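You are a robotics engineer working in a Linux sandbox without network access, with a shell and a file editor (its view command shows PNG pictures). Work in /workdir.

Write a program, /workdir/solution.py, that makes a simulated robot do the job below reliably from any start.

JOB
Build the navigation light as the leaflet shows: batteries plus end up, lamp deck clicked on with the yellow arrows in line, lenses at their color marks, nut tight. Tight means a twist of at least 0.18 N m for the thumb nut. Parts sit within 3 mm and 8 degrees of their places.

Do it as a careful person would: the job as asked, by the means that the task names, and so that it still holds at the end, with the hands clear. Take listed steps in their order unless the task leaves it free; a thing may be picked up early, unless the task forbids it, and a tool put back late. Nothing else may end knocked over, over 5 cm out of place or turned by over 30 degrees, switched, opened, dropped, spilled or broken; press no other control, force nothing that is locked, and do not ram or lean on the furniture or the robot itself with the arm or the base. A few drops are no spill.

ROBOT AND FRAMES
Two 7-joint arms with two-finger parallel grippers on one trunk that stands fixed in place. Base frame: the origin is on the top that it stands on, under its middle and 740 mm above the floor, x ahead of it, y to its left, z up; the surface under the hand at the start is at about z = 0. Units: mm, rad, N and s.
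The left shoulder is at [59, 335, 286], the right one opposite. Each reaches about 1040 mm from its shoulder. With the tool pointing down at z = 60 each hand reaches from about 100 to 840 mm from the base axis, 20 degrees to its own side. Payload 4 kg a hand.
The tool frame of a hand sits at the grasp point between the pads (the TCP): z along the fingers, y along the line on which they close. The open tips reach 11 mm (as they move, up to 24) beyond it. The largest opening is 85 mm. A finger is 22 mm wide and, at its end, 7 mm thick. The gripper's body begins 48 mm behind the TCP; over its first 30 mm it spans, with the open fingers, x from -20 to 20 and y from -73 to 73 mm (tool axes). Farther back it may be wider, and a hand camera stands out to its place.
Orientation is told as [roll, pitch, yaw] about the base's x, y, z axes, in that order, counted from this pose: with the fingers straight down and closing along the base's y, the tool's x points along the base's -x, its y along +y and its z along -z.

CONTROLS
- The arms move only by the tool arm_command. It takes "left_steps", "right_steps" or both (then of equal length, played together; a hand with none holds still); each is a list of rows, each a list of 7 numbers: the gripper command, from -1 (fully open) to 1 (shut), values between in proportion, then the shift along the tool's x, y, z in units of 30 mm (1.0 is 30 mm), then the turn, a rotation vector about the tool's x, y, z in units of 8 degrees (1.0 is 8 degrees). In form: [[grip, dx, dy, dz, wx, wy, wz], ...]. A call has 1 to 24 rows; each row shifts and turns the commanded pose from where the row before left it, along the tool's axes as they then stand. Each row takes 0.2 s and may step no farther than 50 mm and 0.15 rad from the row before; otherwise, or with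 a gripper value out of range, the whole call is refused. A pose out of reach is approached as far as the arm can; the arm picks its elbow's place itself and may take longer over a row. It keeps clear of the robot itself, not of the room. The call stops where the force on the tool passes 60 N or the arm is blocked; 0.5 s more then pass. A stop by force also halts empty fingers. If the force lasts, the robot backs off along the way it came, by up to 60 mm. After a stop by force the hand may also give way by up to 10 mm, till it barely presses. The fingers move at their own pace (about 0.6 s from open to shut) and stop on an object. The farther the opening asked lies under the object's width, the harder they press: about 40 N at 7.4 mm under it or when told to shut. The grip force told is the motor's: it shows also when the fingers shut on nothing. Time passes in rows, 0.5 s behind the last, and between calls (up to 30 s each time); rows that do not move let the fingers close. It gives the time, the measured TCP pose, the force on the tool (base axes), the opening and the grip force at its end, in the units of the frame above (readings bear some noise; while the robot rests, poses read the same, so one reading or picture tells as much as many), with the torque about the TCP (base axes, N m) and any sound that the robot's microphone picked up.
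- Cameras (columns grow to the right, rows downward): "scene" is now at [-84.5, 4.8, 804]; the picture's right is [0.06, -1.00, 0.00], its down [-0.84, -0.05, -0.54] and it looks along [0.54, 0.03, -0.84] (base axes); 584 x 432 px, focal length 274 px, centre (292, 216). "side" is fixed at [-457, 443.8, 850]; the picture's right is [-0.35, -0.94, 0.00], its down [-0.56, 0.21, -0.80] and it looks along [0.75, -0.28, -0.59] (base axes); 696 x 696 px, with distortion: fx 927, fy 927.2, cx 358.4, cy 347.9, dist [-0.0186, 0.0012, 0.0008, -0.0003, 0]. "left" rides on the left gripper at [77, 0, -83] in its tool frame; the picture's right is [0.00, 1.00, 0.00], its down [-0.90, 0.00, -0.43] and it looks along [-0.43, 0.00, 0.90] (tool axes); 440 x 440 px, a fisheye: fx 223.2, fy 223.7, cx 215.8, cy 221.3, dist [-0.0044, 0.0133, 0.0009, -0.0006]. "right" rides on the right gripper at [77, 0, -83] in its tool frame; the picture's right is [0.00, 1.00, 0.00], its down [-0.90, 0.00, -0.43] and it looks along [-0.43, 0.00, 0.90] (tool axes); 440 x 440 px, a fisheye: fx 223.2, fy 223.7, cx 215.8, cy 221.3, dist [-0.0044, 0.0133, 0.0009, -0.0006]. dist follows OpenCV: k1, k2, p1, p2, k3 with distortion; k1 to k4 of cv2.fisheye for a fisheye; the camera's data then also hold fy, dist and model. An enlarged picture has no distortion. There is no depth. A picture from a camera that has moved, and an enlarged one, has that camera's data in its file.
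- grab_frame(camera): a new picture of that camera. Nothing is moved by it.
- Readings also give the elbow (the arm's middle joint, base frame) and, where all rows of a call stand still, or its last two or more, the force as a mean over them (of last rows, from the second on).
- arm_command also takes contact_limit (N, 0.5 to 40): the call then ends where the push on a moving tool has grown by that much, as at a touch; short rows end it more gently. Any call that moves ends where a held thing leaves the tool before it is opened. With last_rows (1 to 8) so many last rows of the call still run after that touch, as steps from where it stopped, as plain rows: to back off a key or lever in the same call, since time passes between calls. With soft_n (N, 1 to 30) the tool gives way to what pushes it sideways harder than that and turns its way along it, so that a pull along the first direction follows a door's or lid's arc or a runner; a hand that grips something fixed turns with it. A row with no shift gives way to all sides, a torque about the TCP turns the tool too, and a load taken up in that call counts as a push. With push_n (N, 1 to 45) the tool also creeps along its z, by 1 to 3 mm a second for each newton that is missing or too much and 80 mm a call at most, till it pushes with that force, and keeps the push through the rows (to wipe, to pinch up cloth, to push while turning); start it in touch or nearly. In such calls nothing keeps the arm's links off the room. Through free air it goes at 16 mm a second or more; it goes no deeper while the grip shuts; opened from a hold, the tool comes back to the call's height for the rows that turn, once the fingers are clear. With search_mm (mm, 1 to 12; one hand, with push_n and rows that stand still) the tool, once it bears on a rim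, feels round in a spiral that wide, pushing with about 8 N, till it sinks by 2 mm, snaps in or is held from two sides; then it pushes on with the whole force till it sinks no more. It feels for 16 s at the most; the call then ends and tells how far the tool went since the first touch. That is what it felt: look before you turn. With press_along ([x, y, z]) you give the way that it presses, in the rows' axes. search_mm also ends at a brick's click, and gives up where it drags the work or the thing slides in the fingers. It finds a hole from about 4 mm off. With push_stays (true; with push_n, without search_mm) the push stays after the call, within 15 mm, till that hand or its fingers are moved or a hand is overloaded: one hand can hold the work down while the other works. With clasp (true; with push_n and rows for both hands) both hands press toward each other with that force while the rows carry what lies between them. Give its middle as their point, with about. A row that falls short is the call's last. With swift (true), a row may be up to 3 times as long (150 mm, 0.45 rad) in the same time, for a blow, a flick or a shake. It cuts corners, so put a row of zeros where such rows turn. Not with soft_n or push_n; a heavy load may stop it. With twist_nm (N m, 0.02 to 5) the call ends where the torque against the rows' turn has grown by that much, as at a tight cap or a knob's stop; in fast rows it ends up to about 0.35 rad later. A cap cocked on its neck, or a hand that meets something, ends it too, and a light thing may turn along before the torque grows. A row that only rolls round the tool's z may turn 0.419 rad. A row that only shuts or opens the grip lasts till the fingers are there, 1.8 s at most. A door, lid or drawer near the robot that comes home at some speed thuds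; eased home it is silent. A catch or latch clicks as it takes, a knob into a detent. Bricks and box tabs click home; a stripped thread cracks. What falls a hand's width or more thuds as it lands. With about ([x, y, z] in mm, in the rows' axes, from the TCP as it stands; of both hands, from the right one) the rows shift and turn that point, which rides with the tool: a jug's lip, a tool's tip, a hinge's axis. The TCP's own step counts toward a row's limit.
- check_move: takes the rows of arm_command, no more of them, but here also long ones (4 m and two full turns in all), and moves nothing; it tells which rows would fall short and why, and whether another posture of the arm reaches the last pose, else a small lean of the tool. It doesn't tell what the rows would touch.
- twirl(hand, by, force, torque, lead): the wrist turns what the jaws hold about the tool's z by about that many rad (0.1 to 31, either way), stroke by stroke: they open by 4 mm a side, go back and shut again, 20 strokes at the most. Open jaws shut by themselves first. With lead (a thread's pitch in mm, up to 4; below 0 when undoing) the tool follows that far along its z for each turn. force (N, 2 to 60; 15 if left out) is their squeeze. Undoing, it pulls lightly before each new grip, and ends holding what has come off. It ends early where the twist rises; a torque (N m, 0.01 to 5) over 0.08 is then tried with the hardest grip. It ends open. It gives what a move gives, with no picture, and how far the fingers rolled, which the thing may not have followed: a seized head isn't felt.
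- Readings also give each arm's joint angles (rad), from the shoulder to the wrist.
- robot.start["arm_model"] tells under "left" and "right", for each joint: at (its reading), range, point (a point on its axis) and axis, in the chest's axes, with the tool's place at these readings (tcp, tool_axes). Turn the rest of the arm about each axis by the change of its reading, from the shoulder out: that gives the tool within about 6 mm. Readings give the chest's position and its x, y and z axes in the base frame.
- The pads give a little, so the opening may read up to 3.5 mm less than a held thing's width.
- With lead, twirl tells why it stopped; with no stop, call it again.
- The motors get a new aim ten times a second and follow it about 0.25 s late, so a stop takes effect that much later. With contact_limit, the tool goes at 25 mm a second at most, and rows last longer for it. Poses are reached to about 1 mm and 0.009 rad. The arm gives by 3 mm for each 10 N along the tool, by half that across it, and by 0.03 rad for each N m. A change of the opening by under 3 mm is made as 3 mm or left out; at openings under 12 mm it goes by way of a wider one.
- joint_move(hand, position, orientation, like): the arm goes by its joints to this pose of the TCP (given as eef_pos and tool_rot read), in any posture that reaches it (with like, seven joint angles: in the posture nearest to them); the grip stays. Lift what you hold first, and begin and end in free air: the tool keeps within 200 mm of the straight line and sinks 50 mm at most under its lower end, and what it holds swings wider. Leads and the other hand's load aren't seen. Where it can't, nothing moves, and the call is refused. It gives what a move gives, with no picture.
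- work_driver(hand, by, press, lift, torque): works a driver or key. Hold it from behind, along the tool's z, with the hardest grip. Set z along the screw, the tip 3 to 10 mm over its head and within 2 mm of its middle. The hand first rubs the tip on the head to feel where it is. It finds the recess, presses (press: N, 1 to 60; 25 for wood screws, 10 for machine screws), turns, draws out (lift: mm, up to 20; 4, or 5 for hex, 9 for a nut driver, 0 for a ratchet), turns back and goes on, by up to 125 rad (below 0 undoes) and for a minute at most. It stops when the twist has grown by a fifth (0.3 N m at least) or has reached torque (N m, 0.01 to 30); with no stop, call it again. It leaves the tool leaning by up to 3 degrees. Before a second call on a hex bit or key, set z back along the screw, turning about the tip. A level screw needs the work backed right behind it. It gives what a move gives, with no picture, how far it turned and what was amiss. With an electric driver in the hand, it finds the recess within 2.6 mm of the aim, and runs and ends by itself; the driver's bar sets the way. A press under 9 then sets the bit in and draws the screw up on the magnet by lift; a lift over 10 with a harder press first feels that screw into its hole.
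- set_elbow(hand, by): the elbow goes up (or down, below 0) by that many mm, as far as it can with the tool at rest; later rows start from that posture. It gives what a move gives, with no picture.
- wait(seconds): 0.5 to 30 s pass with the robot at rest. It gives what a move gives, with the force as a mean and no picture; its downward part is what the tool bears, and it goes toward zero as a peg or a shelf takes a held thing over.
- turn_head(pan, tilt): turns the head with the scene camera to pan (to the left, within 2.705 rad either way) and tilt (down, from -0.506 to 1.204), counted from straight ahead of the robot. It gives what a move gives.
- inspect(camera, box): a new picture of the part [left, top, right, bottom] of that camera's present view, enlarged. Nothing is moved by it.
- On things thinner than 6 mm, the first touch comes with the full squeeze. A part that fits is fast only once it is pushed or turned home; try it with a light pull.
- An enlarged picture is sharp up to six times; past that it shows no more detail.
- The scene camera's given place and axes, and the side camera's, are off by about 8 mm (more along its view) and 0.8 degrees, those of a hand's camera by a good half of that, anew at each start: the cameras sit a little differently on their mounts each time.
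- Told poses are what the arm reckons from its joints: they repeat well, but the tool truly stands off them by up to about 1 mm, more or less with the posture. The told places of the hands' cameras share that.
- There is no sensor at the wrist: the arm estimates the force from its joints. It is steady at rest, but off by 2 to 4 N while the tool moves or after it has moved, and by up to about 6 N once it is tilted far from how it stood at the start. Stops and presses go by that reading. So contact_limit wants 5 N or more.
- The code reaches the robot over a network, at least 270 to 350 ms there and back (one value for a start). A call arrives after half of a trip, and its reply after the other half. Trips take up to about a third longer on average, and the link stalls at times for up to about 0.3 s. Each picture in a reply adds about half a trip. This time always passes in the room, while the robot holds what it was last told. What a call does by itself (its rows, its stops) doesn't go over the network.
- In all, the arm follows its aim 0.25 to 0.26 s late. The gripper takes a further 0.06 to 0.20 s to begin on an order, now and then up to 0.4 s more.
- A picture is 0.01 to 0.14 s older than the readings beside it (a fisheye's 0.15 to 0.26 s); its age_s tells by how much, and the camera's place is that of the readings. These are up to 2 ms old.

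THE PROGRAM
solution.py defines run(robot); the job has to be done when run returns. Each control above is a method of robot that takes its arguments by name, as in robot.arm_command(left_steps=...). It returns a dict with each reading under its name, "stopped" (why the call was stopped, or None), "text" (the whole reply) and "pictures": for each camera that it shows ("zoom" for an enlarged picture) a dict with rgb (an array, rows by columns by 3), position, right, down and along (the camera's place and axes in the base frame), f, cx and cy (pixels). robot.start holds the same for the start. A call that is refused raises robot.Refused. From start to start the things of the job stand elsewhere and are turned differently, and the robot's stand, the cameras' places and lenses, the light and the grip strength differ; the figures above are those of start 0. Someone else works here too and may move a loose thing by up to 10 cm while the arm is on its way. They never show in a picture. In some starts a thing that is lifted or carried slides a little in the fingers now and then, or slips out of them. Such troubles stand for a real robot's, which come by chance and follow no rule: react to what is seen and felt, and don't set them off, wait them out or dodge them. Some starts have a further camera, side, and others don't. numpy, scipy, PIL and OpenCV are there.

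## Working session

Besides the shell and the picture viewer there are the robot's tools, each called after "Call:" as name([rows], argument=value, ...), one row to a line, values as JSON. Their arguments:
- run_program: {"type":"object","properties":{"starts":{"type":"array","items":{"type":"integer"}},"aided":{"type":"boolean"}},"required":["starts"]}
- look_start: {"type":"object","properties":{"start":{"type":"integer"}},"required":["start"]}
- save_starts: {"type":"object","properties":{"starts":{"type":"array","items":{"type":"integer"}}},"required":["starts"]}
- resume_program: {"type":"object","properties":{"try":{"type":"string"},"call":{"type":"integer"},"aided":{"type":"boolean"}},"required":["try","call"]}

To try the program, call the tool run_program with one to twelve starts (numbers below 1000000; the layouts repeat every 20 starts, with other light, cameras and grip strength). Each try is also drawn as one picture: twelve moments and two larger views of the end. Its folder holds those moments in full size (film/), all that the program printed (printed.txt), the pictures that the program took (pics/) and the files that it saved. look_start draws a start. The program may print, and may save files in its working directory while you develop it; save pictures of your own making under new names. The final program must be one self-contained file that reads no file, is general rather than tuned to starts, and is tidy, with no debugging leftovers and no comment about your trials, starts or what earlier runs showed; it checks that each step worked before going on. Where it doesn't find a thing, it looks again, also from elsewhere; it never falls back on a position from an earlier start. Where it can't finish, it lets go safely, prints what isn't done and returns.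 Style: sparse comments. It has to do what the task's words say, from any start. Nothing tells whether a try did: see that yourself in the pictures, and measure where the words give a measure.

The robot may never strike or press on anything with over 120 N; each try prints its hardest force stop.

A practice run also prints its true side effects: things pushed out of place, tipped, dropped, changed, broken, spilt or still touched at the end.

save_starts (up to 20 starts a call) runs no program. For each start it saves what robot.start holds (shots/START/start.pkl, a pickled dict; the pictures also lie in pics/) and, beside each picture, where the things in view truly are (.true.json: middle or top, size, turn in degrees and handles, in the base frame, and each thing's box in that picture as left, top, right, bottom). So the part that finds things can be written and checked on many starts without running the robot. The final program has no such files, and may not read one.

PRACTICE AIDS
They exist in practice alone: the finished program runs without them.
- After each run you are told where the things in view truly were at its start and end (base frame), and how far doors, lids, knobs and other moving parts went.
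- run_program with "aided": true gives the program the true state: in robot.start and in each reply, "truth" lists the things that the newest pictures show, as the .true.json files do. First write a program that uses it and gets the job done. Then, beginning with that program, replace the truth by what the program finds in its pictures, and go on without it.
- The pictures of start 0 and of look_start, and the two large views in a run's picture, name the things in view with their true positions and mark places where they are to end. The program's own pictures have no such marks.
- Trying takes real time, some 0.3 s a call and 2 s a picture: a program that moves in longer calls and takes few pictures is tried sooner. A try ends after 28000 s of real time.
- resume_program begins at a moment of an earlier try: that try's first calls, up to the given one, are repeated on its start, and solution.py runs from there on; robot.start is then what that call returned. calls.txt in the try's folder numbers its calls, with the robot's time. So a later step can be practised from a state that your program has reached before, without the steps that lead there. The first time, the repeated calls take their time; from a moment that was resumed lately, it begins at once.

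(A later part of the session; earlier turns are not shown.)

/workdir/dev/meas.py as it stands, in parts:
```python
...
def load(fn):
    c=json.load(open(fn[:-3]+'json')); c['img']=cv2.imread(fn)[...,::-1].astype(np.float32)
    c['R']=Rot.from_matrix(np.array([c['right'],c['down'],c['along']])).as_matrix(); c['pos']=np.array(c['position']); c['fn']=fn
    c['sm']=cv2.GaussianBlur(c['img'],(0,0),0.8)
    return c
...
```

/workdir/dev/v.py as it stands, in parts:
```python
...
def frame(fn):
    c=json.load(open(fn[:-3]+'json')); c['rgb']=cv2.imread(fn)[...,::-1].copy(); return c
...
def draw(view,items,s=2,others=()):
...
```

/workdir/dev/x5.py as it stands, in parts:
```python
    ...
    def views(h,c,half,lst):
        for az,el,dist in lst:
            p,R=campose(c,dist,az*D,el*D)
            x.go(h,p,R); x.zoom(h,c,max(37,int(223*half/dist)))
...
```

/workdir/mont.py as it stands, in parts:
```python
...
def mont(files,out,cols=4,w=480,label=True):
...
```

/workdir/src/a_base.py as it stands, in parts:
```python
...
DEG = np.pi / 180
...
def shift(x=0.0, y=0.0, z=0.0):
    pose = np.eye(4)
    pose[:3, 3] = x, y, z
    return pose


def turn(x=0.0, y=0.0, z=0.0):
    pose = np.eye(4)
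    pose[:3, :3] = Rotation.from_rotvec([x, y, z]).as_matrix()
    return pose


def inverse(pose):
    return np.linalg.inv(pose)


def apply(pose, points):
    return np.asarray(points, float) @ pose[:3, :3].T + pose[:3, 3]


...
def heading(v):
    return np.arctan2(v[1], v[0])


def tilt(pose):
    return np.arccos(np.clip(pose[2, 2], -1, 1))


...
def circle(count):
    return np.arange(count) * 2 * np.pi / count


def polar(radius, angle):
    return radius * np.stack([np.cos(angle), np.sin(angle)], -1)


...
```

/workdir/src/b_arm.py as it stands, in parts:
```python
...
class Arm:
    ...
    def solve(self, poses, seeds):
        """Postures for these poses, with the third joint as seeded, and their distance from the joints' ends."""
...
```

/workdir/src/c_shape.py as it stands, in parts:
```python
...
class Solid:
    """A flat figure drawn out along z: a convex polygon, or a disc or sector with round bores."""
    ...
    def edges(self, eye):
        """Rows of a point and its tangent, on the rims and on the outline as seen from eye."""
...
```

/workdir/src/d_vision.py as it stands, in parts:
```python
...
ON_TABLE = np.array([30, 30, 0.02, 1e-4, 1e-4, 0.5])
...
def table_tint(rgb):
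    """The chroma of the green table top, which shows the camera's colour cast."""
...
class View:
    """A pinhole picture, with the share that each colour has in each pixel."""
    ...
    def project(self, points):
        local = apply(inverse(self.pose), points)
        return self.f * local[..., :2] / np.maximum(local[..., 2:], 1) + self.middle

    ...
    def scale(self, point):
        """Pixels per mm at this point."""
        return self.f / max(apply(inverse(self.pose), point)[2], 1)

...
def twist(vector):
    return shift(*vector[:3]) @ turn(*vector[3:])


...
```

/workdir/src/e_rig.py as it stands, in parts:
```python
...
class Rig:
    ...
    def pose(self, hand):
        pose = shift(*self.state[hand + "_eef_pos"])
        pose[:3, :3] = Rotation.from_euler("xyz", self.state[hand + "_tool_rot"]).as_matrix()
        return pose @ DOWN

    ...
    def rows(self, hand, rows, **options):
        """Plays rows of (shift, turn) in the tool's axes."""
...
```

```bash
cd /workdir; cat dev/dbg.py dev/x9.py dev/v.py mk.sh mont.py; ls runs/011_start2
```

```text
import time as _time
_T0=_time.time()
np.set_printoptions(precision=2,suppress=True,linewidth=200)
def note(*a):
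    with open('log.txt','a') as f: print(*a,file=f)
def P4(T):
    return 'None' if T is None else '(%.1f %.1f %.1f|y%.1f t%.1f)'%(*T[:3,3],heading(T[:3,0])/DEG,tilt(T)/DEG)
def REL(frame,a,b):
    d=inverse(frame)@b@inverse(a)@frame
    return '[%.1f %.1f %.1f|%.1f %.1f %.1f]'%(*d[:3,3],*Rotation.from_matrix(d[:3,:3]).as_rotvec()/DEG)
def TRUE(rig,part):
    tr=[t for t in rig.state.get('truth') or [] if t['name'].replace('light ','').replace(' segment','') in part.name]
    if not tr: return ''
    t=min(tr,key=lambda t:np.linalg.norm(part.middle-t['centre']))
    return f"TRUE d{np.round(part.middle-t['centre'],1)} y{t['yaw']} t{t['tilt']}"
CALLS=[0]
def note_call(rig,control,a,r):
    CALLS[0]+=1
    if control in('inspect','grab_frame','turn_head'): return
    h=a.get('hand') or ('left' if 'left_steps' in a else 'right' if 'right_steps' in a else getattr(rig,'_h','right')); rig._h=h
    t=rig.state
    extra=[l for l in r['text'].split('\n') if not l.startswith(('left_','right_','chest','head','clock','left joints','right joints','stopped in','truth'))]
    o={k:v for k,v in a.items() if k not in('left_steps','right_steps','hand','position','orientation','like')}
    note(f"  #{CALLS[0]} [{t['clock']}] {control[:5]} {h[0]} {o or ''} p{t[h+'_eef_pos']} r{t[h+'_tool_rot']} F{t[h+'_ft_force']} Tz{t[h+'_torque'][2]} w{t[h+'_grip_width']}/{t[h+'_grip_force']}",'STOP:'+r['stopped'][:110] if r['stopped'] else '',' | '.join(extra)[:400])
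def show(view,parts,what,others=()):
    s=1.5
    im=cv2.resize(np.ascontiguousarray(view.rgb[...,::-1]),None,fx=s,fy=s,interpolation=cv2.INTER_CUBIC)
    for p in parts:
        if p.pose is None: continue
        P,nr,off,st,idl=view.edges(*p.body,[o for o in others if o[1] is not p.pose],.8)
        for u,o,w in zip(view.project(P),off,st/np.maximum(idl,1e-3)):
            cv2.circle(im,tuple(int(x) for x in np.round(((u+.5)*s-.5)*8)),9,(255,255,0) if w>.4 and abs(o)<1.5 else (255,0,255),-1,cv2.LINE_AA,3)
    cv2.imwrite(f'o{view.tag}_{what}.jpg',im)


def run(robot):
    warnings.simplefilter('ignore')
    b=Hands(robot)
    for h in HANDS: b.glide(h,shift(z=430-b.pose(h)[2,3])@b.pose(h),step=45)
    b.survey()
    for h in HANDS: b.calibrate(h)
    base=b.base
    # side views of the base
    for h,az in (('right',-100),('right',-60),('left',120)):
        tr=[[shift(*base.middle)@turn(z=(az+d)*DEG)@turn(y=l*DEG)@turn(z=np.pi)@DOWN@shift(-20,0,-110)] for d in(0,-20,20) for l in (55,45)]
        p=b.plans(h,tr,np.array([0,1]*3))
        if p: b.start(p[0]); v=b.picture(h,base.middle,55); show(v,[base],'side')
    def under(part):
        h=part.hand; o=OTHER[h]; sg=1 if h=='left' else -1
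        C=shift(340,0,300)@turn(z=sg*np.pi/2)@turn(y=70*DEG)
        p=b.plans(h,[[C@turn(z=s)@inverse(part.in_hand)] for s in circle(12)]); b.start(p[0]); b.feel(part)
        for l in (50,85):
            tr=[[shift(*part.middle)@turn(z=-sg*(np.pi/2+d))@turn(y=l*DEG)@turn(z=s)@DOWN@shift(-50,0,-70)] for d in(0,-.3,.3) for s in circle(4)]
            p=b.plans(o,tr)
            if p: b.travel(o,p[0].postures[0]); v=b.picture(o,part.middle,part.shape.size+5); show(v,[part],'under')
        b.park(o)
    for sh in (LID,NUT,SEAL):
        part=b.part(sh); home=part.pose
        m=b.pick(part,lambda:b.best_move(part,building_grasps(sh),[home],False))
        b.check_grip(part,b.picture(m.hand,part.middle,sh.size+14))
        if sh is SEAL:
            for w in (55,50,58): b.grip(m.hand,w); b.picture(m.hand,part.middle,45)
        else: under(part)
        b.set_down(part,m.goal)
    deck=b.part(DECK)
    m=b.pick(deck,lambda:b.shifting_move(deck)); b.set_down(deck,m.goal)
    m=b.pick(base,lambda:b.best_move(base,building_grasps(BASE),[shift(*b.free_spots(base)[1])@BASE.rests[0]],False)); b.set_down(base,m.goal)
import sys,json,glob,time; sys.path.insert(0,'/workdir'); import mont
for f in ('a_base','b_arm','c_shape','d_vision'): exec(compile(open(f'/workdir/src/{f}.py').read(),f'/workdir/src/{f}.py','exec'))
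np.set_printoptions(precision=2,suppress=True,linewidth=170)
def frame(fn):
    c=json.load(open(fn[:-3]+'json')); c['rgb']=cv2.imread(fn)[...,::-1].copy(); return c
def M(m): return shift(*m[:3])@turn(*-np.array(m[3:])/1000)
ML=M([-2.79,-2.8,-2.89,-1.49,6.0,-1.3]); MR=M([2.78,-4.68,-3.86,11.82,-2.03,1.88])
def draw(view,items,s=2,others=()):
    im=cv2.resize(view.rgb[...,::-1].copy(),None,fx=s,fy=s,interpolation=cv2.INTER_CUBIC)
    for solids,pose,txt in items:
        P,nr,off,st,idl=view.edges(solids,pose,others,.8)
        uv=view.project(P)
        for u,o,w in zip(uv,off,st/np.maximum(idl,1e-3)):
            cv2.circle(im,tuple(np.round(((u+.5)*s-.5)*8).astype(int)),10,(255,255,0) if w>.4 and abs(o)<1.5 else (255,0,255),-1,cv2.LINE_AA,3)
        if txt and len(uv): cv2.putText(im,txt,tuple((uv.min(0)*s).astype(int)),0,.6,(0,255,255),2)
    return im
#!/bin/bash
# mk.sh [dev file]: debug build
cd /workdir; cat src/[a-g]_*.py ${2:-} dev/dbg.py $1 > solution.py; python3 -m py_compile solution.py
import sys,cv2,numpy as np,os
def mont(files,out,cols=4,w=480,label=True):
    ims=[]
    for f in files:
        im=cv2.imread(f) if isinstance(f,str) else f
        h=int(im.shape[0]*w/im.shape[1]); im=cv2.resize(im,(w,h),interpolation=cv2.INTER_AREA if w<im.shape[1] else cv2.INTER_CUBIC)
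        if label and isinstance(f,str): cv2.putText(im,os.path.basename(f)[:-4],(4,16),0,0.5,(0,255,255),1)
        ims.append(im)
    H=max(i.shape[0] for i in ims)
    ims=[np.pad(i,((0,H-i.shape[0]),(0,0),(0,0))) for i in ims]
    while len(ims)%cols: ims.append(np.zeros_like(ims[0]))
    cv2.imwrite(out,np.vstack([np.hstack(ims[i:i+cols]) for i in range(0,len(ims),cols)]))
if __name__=='__main__':
    mont(sys.argv[3:],'m.png',int(sys.argv[1]),int(sys.argv[2]))
calls.txt
film
film.png
log.txt
o009_scene_stock.jpg
o015_left_stock.jpg
o016_left_cal.jpg
o016_left_measure.jpg
o018_left_cal.jpg
o018_left_measure.jpg
o020_left_cal.jpg
o020_left_measure.jpg
o022_left_measure.jpg
o024_left_cal.jpg
o024_left_measure.jpg
o027_right_stock.jpg
o028_right_cal.jpg
o028_right_measure.jpg
o030_right_cal.jpg
o030_right_measure.jpg
o032_right_cal.jpg
o032_right_measure.jpg
o034_right_cal.jpg
o034_right_measure.jpg
o036_right_cal.jpg
o036_right_measure.jpg
o038_right_side.jpg
o040_right_side.jpg
o044_left_stock.jpg
o046_left_measure.jpg
o048_left_stock.jpg
o049_left_measure.jpg
o051_left_stock.jpg
o052_left_measure.jpg
o054_left_stock.jpg
o055_left_measure.jpg
o057_left_stock.jpg
o058_left_measure.jpg
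o060_left_stock.jpg
o061_left_measure.jpg
pics
printed.txt
solution.py
```

```bash
cd /workdir; R=runs/011_start2; python3 mont.py 3 620 $R/o038_right_side.jpg $R/o040_right_side.jpg $R/o046_left_measure.jpg $R/o015_left_stock.jpg $R/o022_left_measure.jpg $R/o030_right_measure.jpg
```

```text
(no output)
```

View /workdir/m.png

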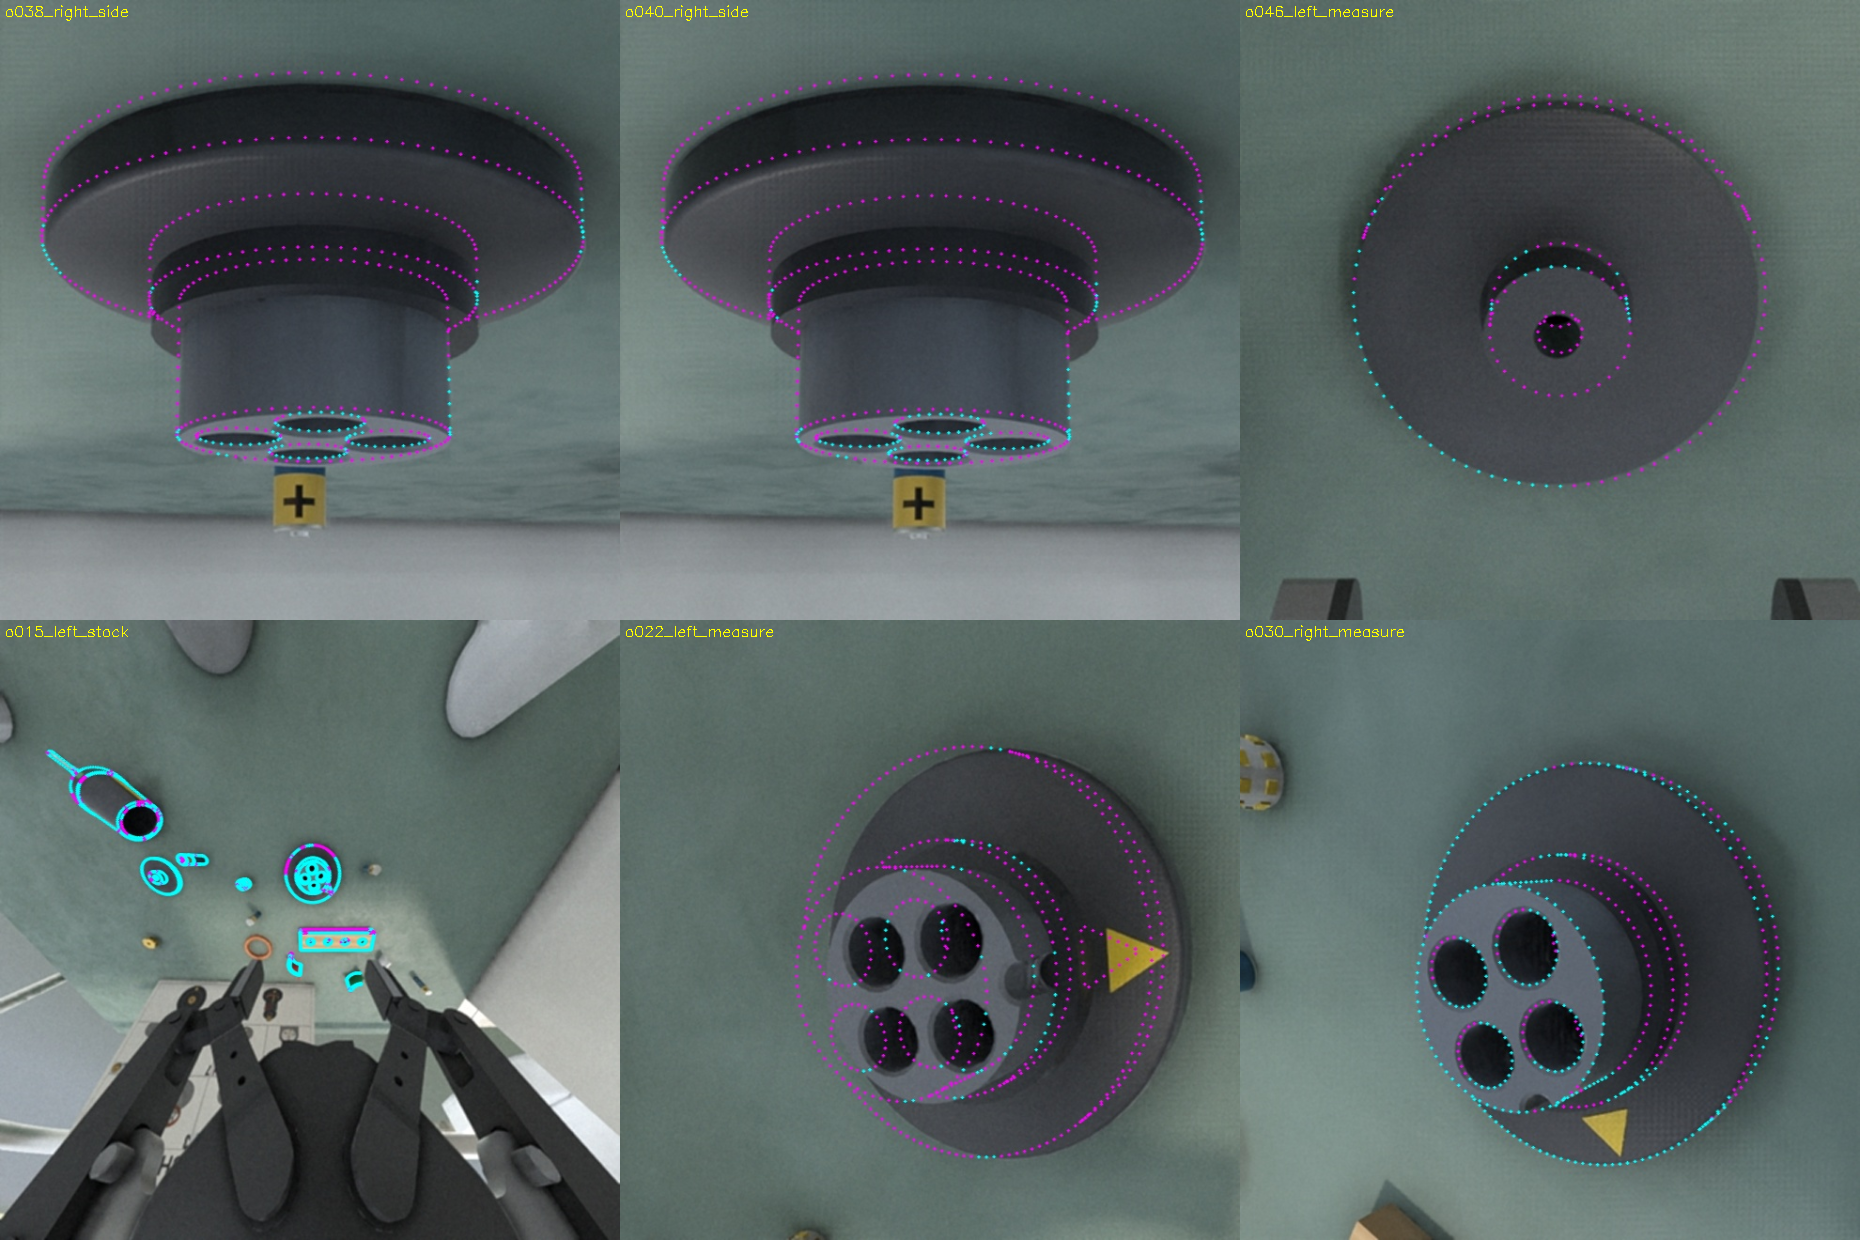

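```bash
cd /workdir; cat dev/dims.py dev/d1.py dev/d2.py dev/d3.py; ls runs/011_start2/pics | head -70; cat runs/011_start2/printed.txt; python3 -c "
import json
for t in json.load(open('shots/2/pics/000_scene.true.json')) if 0 else []: print(t)
"; ls shots/2 shots/2/pics
```

```text
# bundle-fit of part dimensions
import sys,json,glob; sys.path.insert(0,'/workdir'); import mont
exec(open('/workdir/src/a_base.py').read()+open('/workdir/src/b_arm.py').read()+open('/workdir/src/c_shape.py').read())
import meas
from scipy.optimize import least_squares
ML=np.array([-2.79,-2.8,-2.89,-1.49,6.0,-1.3]); MR=np.array([2.78,-4.68,-3.86,11.82,-2.03,1.88])
def L(run,n): return meas.load(f'/workdir/runs/{run}/pics/{n:03d}_zoom.png')
def pose6(p): return shift(*p[:3])@turn(*p[3:6])
def fit(views,m,T0,make,g0,free=(1,1,0,0,0,1),Ls=(25,18,12,8,5,4,3,2,2),loose=4,jit=.3,gs=1.5):
    names=list(g0); x0=np.r_[np.zeros(6),[g0[k] for k in names],np.zeros(2*len(views))]; x=x0.copy(); n=len(names)
    import builtins
    def pts(x,i,ref):
        g=dict(zip(names,x[6:6+n])); T=T0@pose6(x[:6]); c=views[i]; eye=meas.cam(c,m)[0]; e=apply(inverse(T),eye)
        global spaced
        old=spaced; it=iter(ref) if ref is not None else None; rec=[]
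        e=next(it) if it else e; rec.append(e)
        def sp(l):
            r=next(it,np.array([.5])) if it else old(l*1.5); rec.append(r); return r
        spaced=sp
        S=make(**g); E=np.vstack([s.edges(e) for s in S]); spaced=old
        return S,T,eye,apply(T,E[:,:3]),E[:,3:]@T[:3,:3].T,rec
    def proj(x,i,P): return meas.pr(views[i],m,P)+x[6+n+2*i:8+n+2*i]
    for k,Lr in enumerate(Ls):
        obs=[]
        for i,c in enumerate(views):
            S,T,eye,P,Tg,rec=pts(x,i,None); d=np.linalg.norm(P-eye,axis=1)
            vis=cast([(S,T)],eye,unit(P-eye))[0]>d-.5
            uv=proj(x,i,P); t=unit(proj(x,i,P+.1*Tg)-uv); nr=np.c_[t[:,1],-t[:,0]]
            vis&=(uv>3).all(1)&(uv<436).all(1)
            dd,gr=meas.edges(c,uv,nr,Lr); obs.append((uv+dd[:,None]*nr,nr,np.clip((gr-2)/10,0,1)*vis,rec,vis))
        def res(x):
            r=[]
            for i in range(len(views)):
                P=pts(x,i,obs[i][3])[3]
                r.append(((proj(x,i,P)-obs[i][0])*obs[i][1]).sum(1)*obs[i][2] if len(P)==len(obs[i][0]) else obs[i][2]*9)
            return np.concatenate(r)
        w=np.r_[np.where(np.array(free)>0,1e-3,1e4),np.full(n,100 if k<loose else 1/gs),np.full(2*len(views),100 if k<loose else 1/jit/5)]
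        for _ in range(3):
            r=res(x); J=np.array([(res(x+1e-4*e)-r)/1e-4 for e in np.eye(len(x))]).T
            W=1/(1+(r/max(.5,Lr/5))**2)
            x=x-np.linalg.solve(J.T@(W[:,None]*J)+np.diag(w**2),J.T@(W*r)+w**2*(x-x0))
    T=T0@pose6(x[:6]); print({k:round(float(v),2) for k,v in zip(names,x[6:])},'pos',T[:3,3],'yaw',round(heading(T[:3,0])/DEG,1),'tilt',round(tilt(T)/DEG,1),'jit',x[6+n:])
    ims=[]
    for i,c in enumerate(views):
        P=pts(x,i,obs[i][3])[3][obs[i][4]]; im=cv2.resize(c['img'][...,::-1].astype('u1'),None,fx=2,fy=2,interpolation=cv2.INTER_CUBIC)
        for u in proj(x,i,P): cv2.circle(im,tuple(np.round(((u+.5)*2-.5)*8).astype(int)),12,(255,255,0),-1,cv2.LINE_AA,3)
        ims.append(im)
    return ims,T
from dims import *
R='005_start2'; ims=[]
def lens(ri,ro,h,sp): return [Solid('red',0,h,ro,ri,span=sp*DEG)]
ims+=fit([L(R,n) for n in(4,6,9)],ML,shift(494.6,74)@turn(z=127*DEG)@shift(-21),lens,dict(ri=24.5,ro=27.5,h=36,sp=53))[0]
ims+=fit([L(R,n) for n in(11,13,16)],ML,shift(488.6,291)@turn(z=-69*DEG)@shift(-19),lens,dict(ri=24.5,ro=27.5,h=36,sp=65))[0]
ims+=fit([L(R,n) for n in(21,23)],MR,shift(444.3,-12.6),lambda ri,ro,h:[Solid('red',0,h,ro,ri)],dict(ri=25.5,ro=30.5,h=8),Ls=(6,5,4,3,3,2,2),loose=2)[0]
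ims+=fit([L(R,n) for n in(26,28)],MR,shift(296,-11),lambda ri,ro,h:[Solid('red',0,h,ro,ri)],dict(ri=4.7,ro=8.3,h=20))[0]
ims+=fit([L(R,n) for n in(31,)],MR,shift(255,-87),lambda r,h,b,nr:[Solid('red',0,b,r),Solid('red',b,h,r),Solid('red',h,50,nr)],dict(r=7,h=49,b=33,nr=2.7))[0]
ims+=fit([L(R,n) for n in(33,36)],MR,shift(285,-175),lambda r,l,h,hr,hh,b:[Solid("red",l,h,r),Solid('red',h,hh,hr,b)],dict(r=32,l=1.5,h=6.5,hr=11,hh=16.5,b=3.4))[0]
ims+=fit([L(R,n) for n in(38,41)],MR,shift(426,-258),lambda r,l,h,b:[Solid("red",l,h,r,b)],dict(r=12.7,l=4,h=15,b=3.1))[0]
mont.mont(ims,'/workdir/m.png',4,490)
from dims import *
R='010_start2'; ims=[]
V=[L(R,n) for n in(12,16,19,22,24,28)]
# triangulate the colour marks first
def blob(c,k):
    r,g,b=np.moveaxis(c['sm'],2,0); m={'r':(r>1.8*g)&(r>120),'g':(g>1.8*r)&(g>100),'y':(b<.5*g)&(r>g)&(r<1.3*g)&(r>150)}[k]
    n,l,st,ce=cv2.connectedComponentsWithStats(m.astype('u1')); return ce[1+np.argmax(st[1:,4])]
def tri(cs,uvs):
    A=0;B=0
    for c,uv in zip(cs,uvs):
        p,Rm=meas.cam(c,MR); d=unit(np.r_[(uv-[c['cx']-.5,c['cy']-.5])/c['f'],1]@Rm); M=np.eye(3)-np.outer(d,d); A=A+M; B=B+M@p
    return np.linalg.solve(A,B)
cs=[V[0],V[3],V[5]]
P={k:tri(cs,[blob(c,k) for c in cs]) for k in 'rgy'}; print(P)
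def deck(rd=22.8,zd=50,ro=31.3,ri=28.5,zr=48,zl=42,rb=30.5,s1=4.4,z1=78,s2=3,z2=104,dr=15,da=56,dq=4,a0=9,a1=22,aw=7):
    S=[Solid('dark',0,zl,rb),Solid('dark',zl,zr,ro,ri),Solid('steel',zd-.9,zd,rd),Solid('steel',zd,z1,s1),Solid('steel',z1,z2,s2)]
    S+=[Solid('red',zd,zd+.2,dq,at=polar(dr,da*DEG)),Solid('green',zd,zd+.2,dq,at=polar(dr,-da*DEG)),Solid('yellow',zd,zd+.2,corners=[(a0,-aw),(a1,0),(a0,aw)])]
    return S
import inspect
g0={k:v.default for k,v in inspect.signature(deck).parameters.items()}
mid=(P['r']+P['g'])/2; yaw=heading(P['r']-P['g'])-np.pi/2
T=shift(*mid)@turn(z=yaw)@shift(-15*np.cos(56*DEG),0,-50)
print(T[:3,3],np.linalg.norm(P['r']-P['g']),apply(inverse(T),P['y']))
ims,T=fit(V,MR,T,deck,g0,free=(1,1,1,1,1,1),Ls=(12,10,8,8,6,6,5,4,3,2,2),loose=2,gs=3)
mont.mont(ims,'/workdir/m.png',3,660)
from dims import *
import inspect
def G(f): return {k:v.default for k,v in inspect.signature(f).parameters.items()}
R='005_start2'; ims=[]
def lid(r=32,l=1.5,h=6.5,hr=11,hh=16.5,b=3.4): return [Solid('red',l,h,r),Solid('red',h,hh,hr,b)]
ims+=fit([L(R,n) for n in(33,36)],MR,shift(285,-175),lid,G(lid),Ls=(8,6,5,4,3,2,2),loose=1,gs=3)[0][1:]
def nut(r=12.7,l=4,h=15,b=3.1): return [Solid("red",l,h,r,b)]
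ims+=fit([L(R,n) for n in(38,41)],MR,shift(426.4,-258),nut,G(nut),Ls=(8,6,5,4,3,2,2),loose=1,gs=3)[0][1:]
def base(fr=49.8,fh=10,sr=30.5,sh=18,hr=25,hh=44,pr=13.78,br=7.8,a0=34,a1=48,aw=7.5):
    return [Solid('dark',0,fh,fr),Solid('dark',fh,sh,sr),Solid('dark',sh,hh,hr,holes=[(*polar(pr,a),br) for a in circle(4)+np.pi/4]),Solid('yellow',fh,fh+.3,corners=[(a0,-aw),(a1,0),(a0,aw)])]
ims+=fit([L('004_start2',n) for n in(7,15,18,20,26)],ML,shift(282.56,114.91)@turn(z=50*DEG),base,G(base),Ls=(8,8,6,6,5,4,3,2,2),loose=1,gs=3)[0][1::2]
def cup(rb=30.4,ri=25.5,zl=41,zr=48.3,ro=31.6): return [Solid('dark',0,zl,rb,ri),Solid('dark',zl,zr,ro)]
ims+=fit([L('010_start2',39)],ML,shift(329,-121,297),cup,G(cup),free=(1,1,1,1,1,0),Ls=(30,30,25,20,15,10,8,6,5,4,3,2,2),loose=7,gs=2)[0]
def lying(zl=41,zr=48.3,zd=49.5,z1=78.5,z2=104): return [Solid('dark',0,zl,30.4,25.5),Solid('dark',zl,zr,31.6,28.4),Solid('steel',zd-.9,zd,22.2),Solid('steel',zd,z1,4.5),Solid('steel',z1,z2,3)]
ims+=fit([L(R,44),L(R,47)],MR,shift(167,-182,32)@turn(z=-126*DEG)@turn(y=88.5*DEG)@shift(z=-52),lying,G(lying),free=(0,1,1,1,1,0),Ls=(8,6,5,4,3,2,2),loose=2,gs=3)[0][:1]
mont.mont(ims,'/workdir/m.png',3,660)
000_left.json
000_left.png
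000_right.json
000_right.png
000_scene.json
000_scene.png
000_side.json
000_side.png
007_scene.json
007_scene.png
008_zoom.json
008_zoom.png
009_zoom.json
009_zoom.png
010_zoom.json
010_zoom.png
011_zoom.json
011_zoom.png
012_zoom.json
012_zoom.png
013_zoom.json
013_zoom.png
014_zoom.json
014_zoom.png
017_zoom.json
017_zoom.png
018_zoom.json
018_zoom.png
021_zoom.json
021_zoom.png
024_zoom.json
024_zoom.png
026_zoom.json
026_zoom.png
029_zoom.json
029_zoom.png
033_zoom.json
033_zoom.png
034_zoom.json
034_zoom.png
037_zoom.json
037_zoom.png
040_zoom.json
040_zoom.png
042_zoom.json
042_zoom.png
045_zoom.json
045_zoom.png
048_zoom.json
048_zoom.png
050_zoom.json
050_zoom.png
056_zoom.json
056_zoom.png
058_zoom.json
058_zoom.png
060_zoom.json
060_zoom.png
061_zoom.json
061_zoom.png
064_zoom.json
064_zoom.png
065_zoom.json
065_zoom.png
067_zoom.json
067_zoom.png
068_zoom.json
068_zoom.png
071_zoom.json
071_zoom.png
Traceback (most recent call last):
  File "solution.py", line 1381, in run
    m=b.pick(part,lambda:b.best_move(part,building_grasps(sh),[home],False))
  File "solution.py", line 1235, in pick
    raise Setback(f"the {part.name} does not keep its place")
<run_path>.Setback: the lid does not keep its place
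shots/2:
pics
start.pkl

shots/2/pics:
000_left.json
000_left.png
000_left.true.json
000_right.json
000_right.png
000_right.true.json
000_scene.json
000_scene.png
000_scene.true.json
000_side.json
000_side.png
000_side.true.json
```

```bash
cd /workdir; python3 -c "
import json
for t in json.load(open('shots/2/pics/000_scene.true.json')): print(t)
"; cat runs/011_start2/calls.txt | cut -c1-140 | head -70; python3 - <<'E'
import sys; sys.path.insert(0,'/workdir'); import mont,cv2,numpy as np
R='/workdir/runs/011_start2/pics/'
ims=[np.clip(cv2.imread(R+f'{n:03d}_zoom.png').astype(float)*1.7,0,255).astype('u1') for n in (48,58,29,40)]
mont.mont(ims,'/workdir/m.png',2,880)
E
```

```text
time_s
things
1 1.5 s arm_command
2 2.9 s arm_command
3 6.2 s joint_move
4 9.1 s joint_move
5 10.4 s turn_head
6 10.8 s grab_frame
7 11.2 s inspect
8 11.9 s inspect
9 12.4 s inspect
10 12.9 s inspect
11 13.4 s inspect
12 13.9 s inspect
13 14.4 s inspect
14 21.8 s joint_move
15 22.1 s inspect
16 24.4 s inspect
17 26.8 s joint_move
18 27.1 s inspect
19 41.1 s joint_move
20 41.4 s inspect
21 44.4 s joint_move
22 44.7 s inspect
23 47.6 s joint_move
24 47.9 s inspect
25 52.2 s joint_move
26 55.8 s joint_move
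27 56.1 s inspect
28 58.1 s inspect
29 61.1 s joint_move
30 61.4 s inspect
31 70.6 s joint_move
32 70.9 s inspect
33 73.7 s joint_move
34 74.0 s inspect
35 78.9 s joint_move
36 79.2 s inspect
37 86.0 s joint_move
38 86.3 s inspect
39 87.5 s joint_move
40 87.8 s inspect
41 94.1 s joint_move
42 98.0 s joint_move
43 99.5 s arm_command
44 99.8 s inspect
45 102.1 s arm_command
46 102.4 s inspect
47 103.7 s arm_command
48 104.0 s inspect
49 105.7 s inspect
50 107.0 s arm_command
51 107.3 s inspect
52 109.0 s inspect
53 110.3 s arm_command
54 110.7 s inspect
55 112.2 s inspect
56 113.4 s arm_command
57 113.8 s inspect
58 115.4 s inspect
59 116.7 s arm_command
60 117.0 s inspect
61 118.6 s inspect
```

View /workdir/m.png

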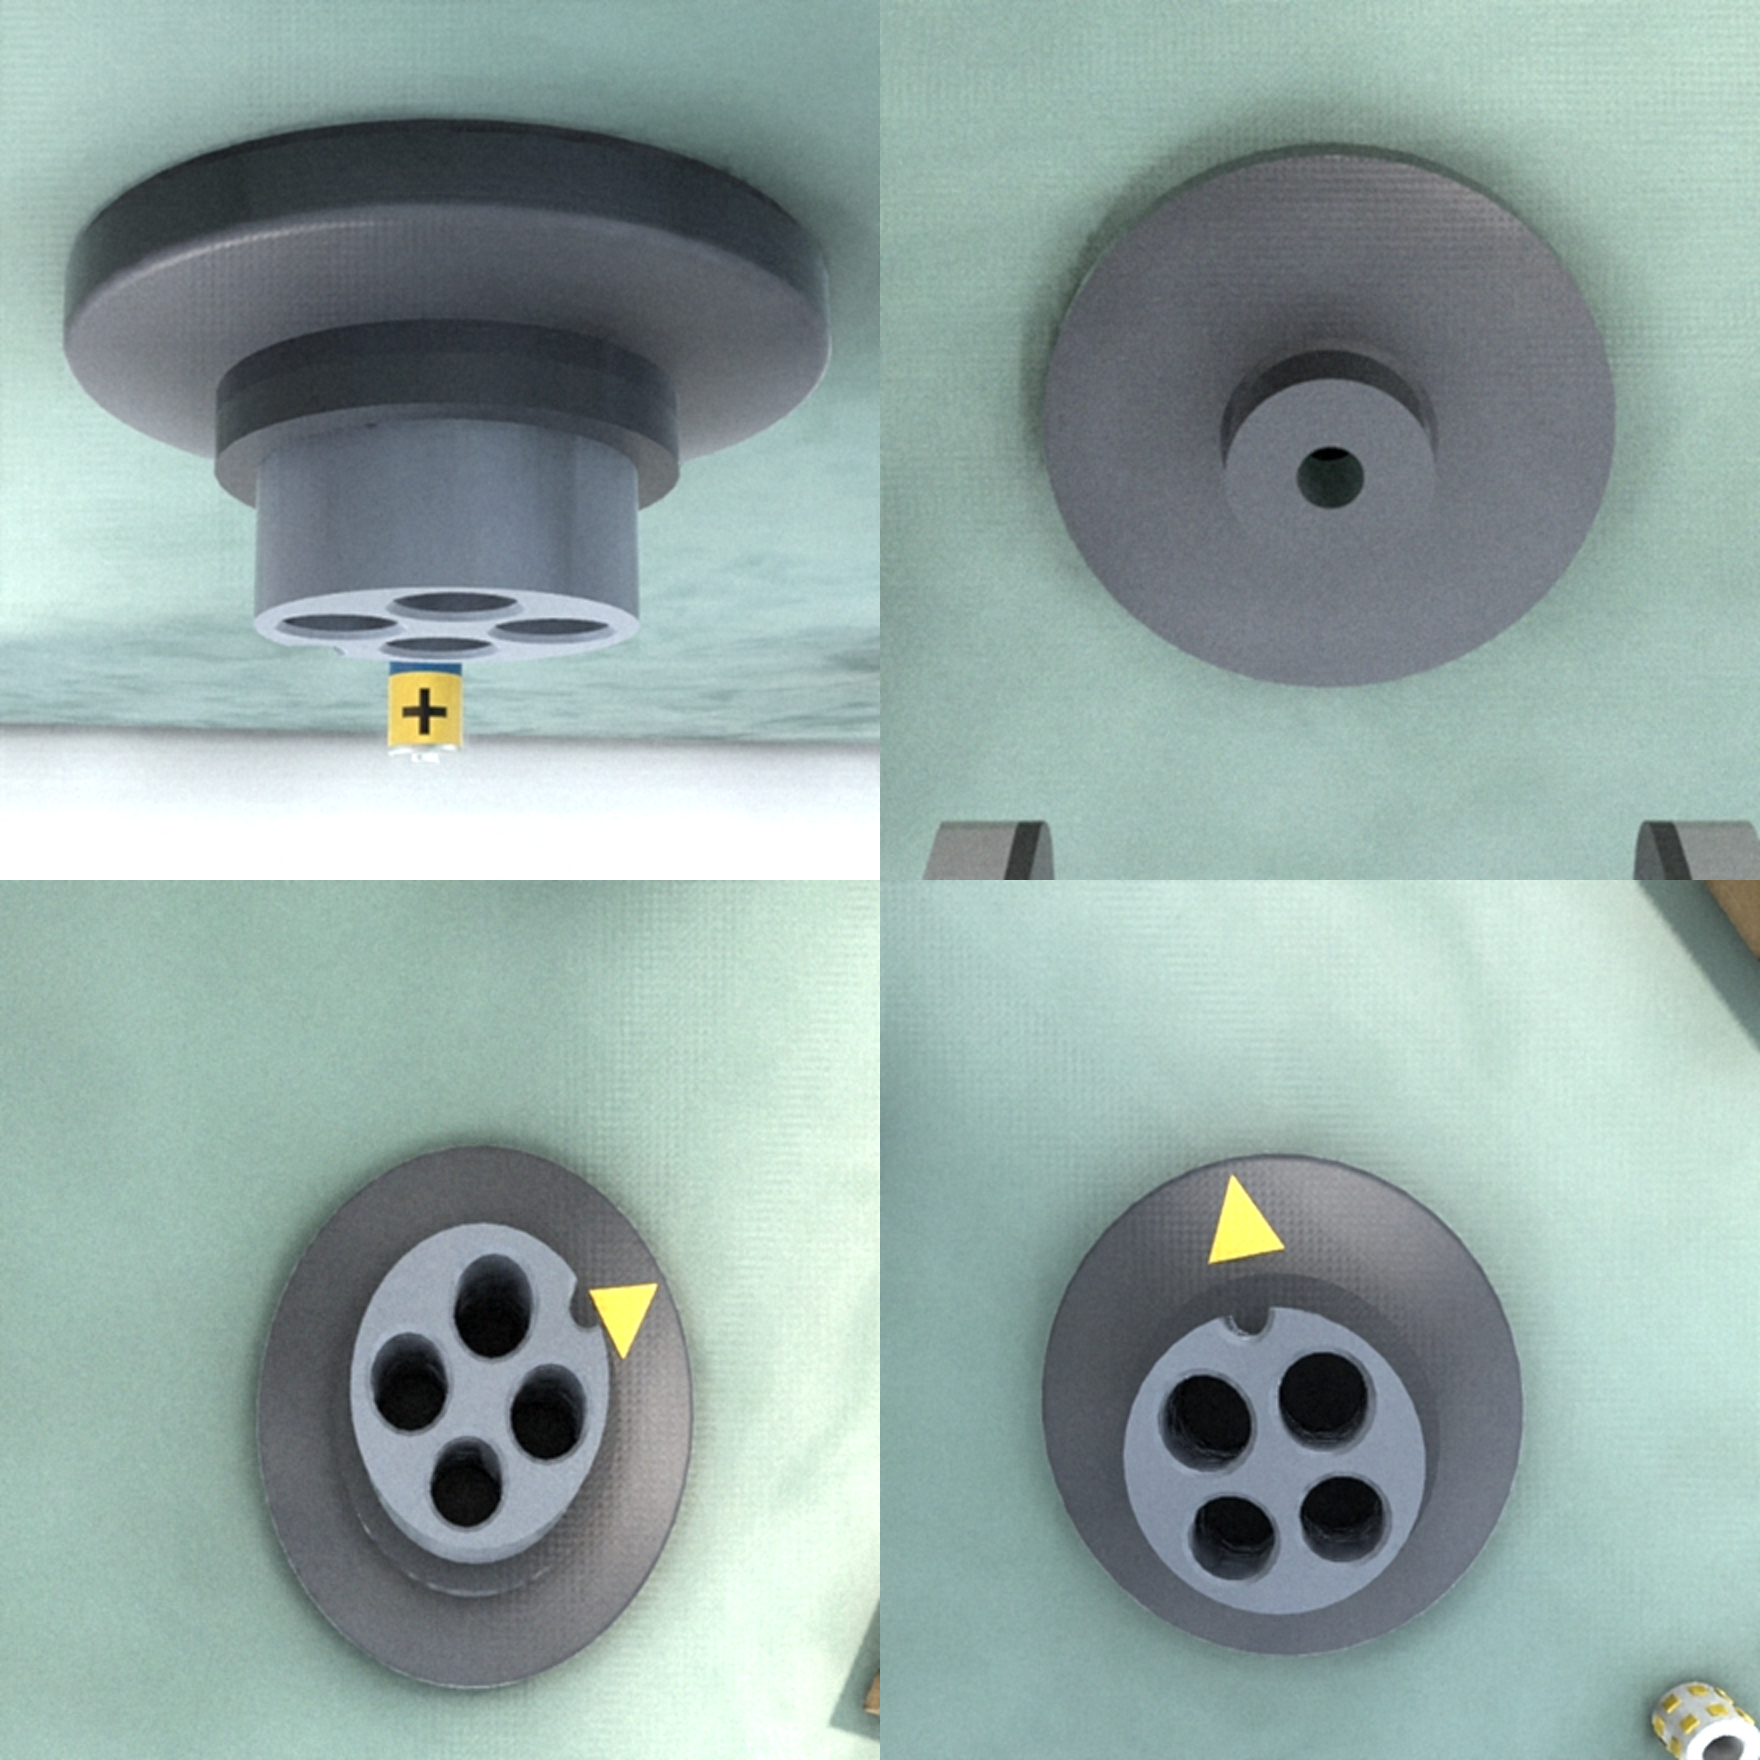

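```bash
cd /workdir; python3 -c "
import json
for t in json.load(open('shots/2/pics/000_scene.true.json'))['things']: print(t)
"
cat > dev/bundle.py <<'E'
# bundle fit of dimensions, pose and mount with the program's own edge finder
import sys; sys.path.insert(0,'/workdir/dev')
from v import *
import inspect
def G(f): return {k:v.default for k,v in inspect.signature(f).parameters.items()}
def VW(run,n,mount,tint=None):
    fr=frame(f'/workdir/runs/{run}/pics/{n:03d}_zoom.png'); return View(fr,mount,tint or table_tint(fr['rgb']))
def bundle(views,T0,make,spread=ON_TABLE,mspread=np.full(6,1e-6),reaches=(4,3,2.7,2,1.8,1.2,1.2,.8,.8,.6,.6),gs=2.0,fixed=(),others=(),frame0=None):
    g0=G(make); names=list(g0); n=len(names); m0=views[0].mount
    x0=np.r_[np.zeros(12),[g0[k] for k in names]].astype(float); x=x0.copy()
    w=1/np.r_[spread,mspread,[1e-4 if k in fixed else gs for k in names]]
    F=shift(*T0[:3,3]) if frame0 is None else frame0
    def state(x): return F@twist(x[:6])@inverse(F)@T0, m0@twist(x[6:12]), dict(zip(names,x[12:]))
    def pts(g,eye,rec):
        global spaced
        old=spaced; it=iter(rec) if rec else None; out=[]
        def sp(l):
            r=next(it) if it else old(l); out.append(r); return r
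        globals()['spaced']=sp; Solid.edges.__globals__['spaced']=sp
        try: S=make(**g); E=np.vstack([s.edges(eye) for s in S])
        finally: globals()['spaced']=old; Solid.edges.__globals__['spaced']=old
        return S,E[:,:3],out
    for reach in reaches:
        T,m,g=state(x); rows=[];miss=[];wt=[]
        for v in views:
            v.mount=m; eye=apply(inverse(T),v.pose[:3,3]); S,E,rec=pts(g,eye,None)
            P,nr,off,st,idl=v.edges(S,T,others,reach)
            if not len(P): continue
            idx=np.argmin(np.linalg.norm(apply(T,E)[None]-P[:,None],axis=2),1)
            u0=v.project(P); J=[]; sc=v.scale(P.mean(0))
            for e in np.eye(len(x)):
                T2,m2,g2=state(x+1e-4*e); v.mount=m2
                E2=pts(g2,eye,rec)[1] if e[12:].any() else E
                J.append(((v.project(apply(T2,E2[idx]))-u0)*nr).sum(1)/1e-4/sc if len(E2)==len(E) else np.zeros(len(P)))
            rows.append(np.array(J).T); miss.append(off/sc); wt.append(st/(.25+.6/sc)**2/4)
        J=np.vstack(rows); r=np.concatenate(miss); W=np.concatenate(wt); s=np.zeros(len(x))
        for _ in range(5):
            t=W/(1+((r-J@s)/(.3*reach))**2); H=J.T@(t[:,None]*J)+np.diag(w**2); s=np.linalg.solve(H,J.T@(t*r)-w**2*(x-x0))
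        x+=s
    T,m,g=state(x); sd=np.sqrt(np.diag(np.linalg.inv(H)))[12:]
    for v in views: v.mount=m
    print(' '.join(f'{k}={g[k]:.2f}±{d:.2f}' for k,d in zip(names,sd))); print('  pos',T[:3,3],'yaw %.1f tilt %.1f'%(heading(T[:3,0])/DEG,tilt(T)/DEG),'mount',m[:3,3],Rotation.from_matrix(m[:3,:3]).as_rotvec()*1e3)
    return [draw(v,[(make(**g),T,'')],others=others) for v in views],T,m
E
cat > dev/d4.py <<'E'
from bundle import *
R='011_start2'
def base(fr=49.7,f0=1.2,fh=10.5,sr=30.4,sh=25,hr=25,hh=44,pr=13.8,br=8.2,a0=33.9,a1=47.2,aw=7.2,az=11):
    return [Solid('dark',f0,fh,fr),Solid('dark',fh,sh,sr),Solid('dark',sh,hh,hr,holes=[(*polar(pr,a),br) for a in circle(4)+np.pi/4]),Solid('yellow',az-.3,az,corners=[(a0,-aw),(a1,0),(a0,aw)])]
MS=np.array([5,5,5,.012,.012,.012])
mr=shift(3.33,-4.7,-3.36)@turn(-.01192,-.00156,.00434); ml=shift(-2.63,-2.05,-3.03)@turn(.00328,-.00734,.0013)
a,T,m=bundle([VW(R,n,mr) for n in(34,37,40,42,45,48)],shift(284.4,115)@turn(z=49.6*DEG),base,mspread=MS,fixed=('hh',),spread=np.array([30,30,3,1e-4,1e-4,.5]))
b,T,m=bundle([VW(R,n,ml) for n in(18,21,24,26,29)],shift(282.6,114.8)@turn(z=50.1*DEG),base,mspread=MS,fixed=('hh',),spread=np.array([30,30,3,1e-4,1e-4,.5]))
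mont.mont([a[5],a[2],a[1],b[3]],'/workdir/m.png',2,880)
E
cd dev; python3 d4.py
```

```text
{'name': 'light base', 'centre': [284.0, 115.0, 22.0], 'size': [100.0, 100.0, 44.0], 'yaw': -40.0, 'tilt': 0, 'foot_top_z': [0.0, 44.0], 'box': [256, 206, 282, 231]}
{'name': 'battery', 'centre': [271.0, 216.0, 25.0], 'size': [14.0, 14.0, 50.0], 'yaw': -79.0, 'tilt': 0, 'foot_top_z': [0.0, 50.0], 'box': [238, 213, 244, 222]}
{'name': 'battery', 'centre': [543.0, 392.0, 25.0], 'size': [14.0, 14.0, 50.0], 'yaw': -130.0, 'tilt': 0, 'foot_top_z': [0.0, 50.0], 'box': [207, 152, 214, 162]}
{'name': 'battery', 'centre': [360.0, -2.0, 25.0], 'size': [14.0, 14.0, 50.0], 'yaw': -171.0, 'tilt': 0, 'foot_top_z': [0.0, 50.0], 'box': [299, 195, 303, 205]}
{'name': 'battery', 'centre': [255.0, -87.0, 25.0], 'size': [14.0, 14.0, 50.0], 'yaw': 13.0, 'tilt': 0, 'foot_top_z': [0.0, 50.0], 'box': [320, 222, 326, 231]}
{'name': 'seal ring', 'centre': [444.0, -13.0, 4.0], 'size': [61.0, 61.0, 8.0], 'yaw': 73.0, 'tilt': 0, 'foot_top_z': [0.0, 8.0], 'box': [297, 178, 312, 192]}
{'name': 'lamp ring', 'centre': [296.0, -11.0, 10.0], 'size': [18.0, 17.0, 20.0], 'yaw': -86.0, 'tilt': 0, 'foot_top_z': [0.0, 20.0]}
{'name': 'lens segment', 'centre': [496.0, 74.0, 18.0], 'size': [13.0, 44.0, 36.0], 'yaw': 127.0, 'tilt': 0, 'foot_top_z': [0.0, 36.0], 'box': [282, 164, 288, 177]}
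{'name': 'lens segment', 'centre': [530.0, 224.0, 18.0], 'size': [13.0, 44.0, 36.0], 'yaw': 38.0, 'tilt': 0, 'foot_top_z': [0.0, 36.0], 'box': [245, 158, 255, 168]}
{'name': 'lens segment', 'centre': [490.0, 291.0, 18.0], 'size': [17.0, 50.0, 36.0], 'yaw': -69.0, 'tilt': 0, 'foot_top_z': [0.0, 36.0], 'box': [228, 163, 235, 177]}
{'name': 'lid', 'centre': [285.0, -175.0, 8.0], 'size': [64.0, 64.0, 16.0], 'yaw': 19.0, 'tilt': 0, 'foot_top_z': [0.0, 17.0], 'box': [337, 215, 355, 231]}
{'name': 'lamp deck', 'centre': [167.0, -182.0, 32.0], 'size': [63.0, 63.0, 104.0], 'yaw': -36.0, 'tilt': 89, 'foot_top_z': [-6.0, 69.0], 'box': [333, 234, 363, 262]}
{'name': 'thumb nut', 'centre': [426.0, -258.0, 8.0], 'size': [26.0, 26.0, 15.0], 'yaw': -48.0, 'tilt': 0, 'foot_top_z': [0.0, 15.0], 'box': [362, 188, 369, 194]}
{'name': 'cell block', 'centre': [420.0, 168.0, 9.0], 'size': [160.0, 44.0, 18.0], 'yaw': -90.0, 'tilt': 0, 'foot_top_z': [0.0, 18.0], 'box': [239, 180, 280, 193]}
{'name': 'navigation light leaflet', 'centre': [651.0, -92.0, 133.0], 'size': [420.0, 193.0, 265.0], 'yaw': -92.0, 'tilt': 0, 'foot_top_z': [0.0, 265.0], 'box': [275, 79, 394, 168]}
fr=49.86±0.12 f0=0.48±0.27 fh=9.84±0.24 sr=30.49±0.14 sh=24.16±0.27 hr=25.07±0.09 hh=44.00±0.00 pr=13.74±0.13 br=7.45±0.09 a0=34.23±0.24 a1=47.17±0.63 aw=7.24±0.41 az=12.85±0.67
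  pos [284.17 115.35   1.18] yaw 49.7 tilt 0.0 mount [ 2.36 -4.01 -4.75] [-10.7    3.28   2.98]
fr=49.93±0.13 f0=1.58±1.23 fh=10.21±0.39 sr=30.51±0.16 sh=24.93±0.59 hr=25.18±0.10 hh=44.00±0.00 pr=13.81±0.11 br=7.50±0.08 a0=34.35±0.30 a1=47.31±0.57 aw=7.23±0.38 az=12.94±0.95
  pos [282.66 114.83  -0.43] yaw 49.8 tilt 0.0 mount [-2.64 -2.2  -3.77] [ 1.58 -7.87  2.67]
```

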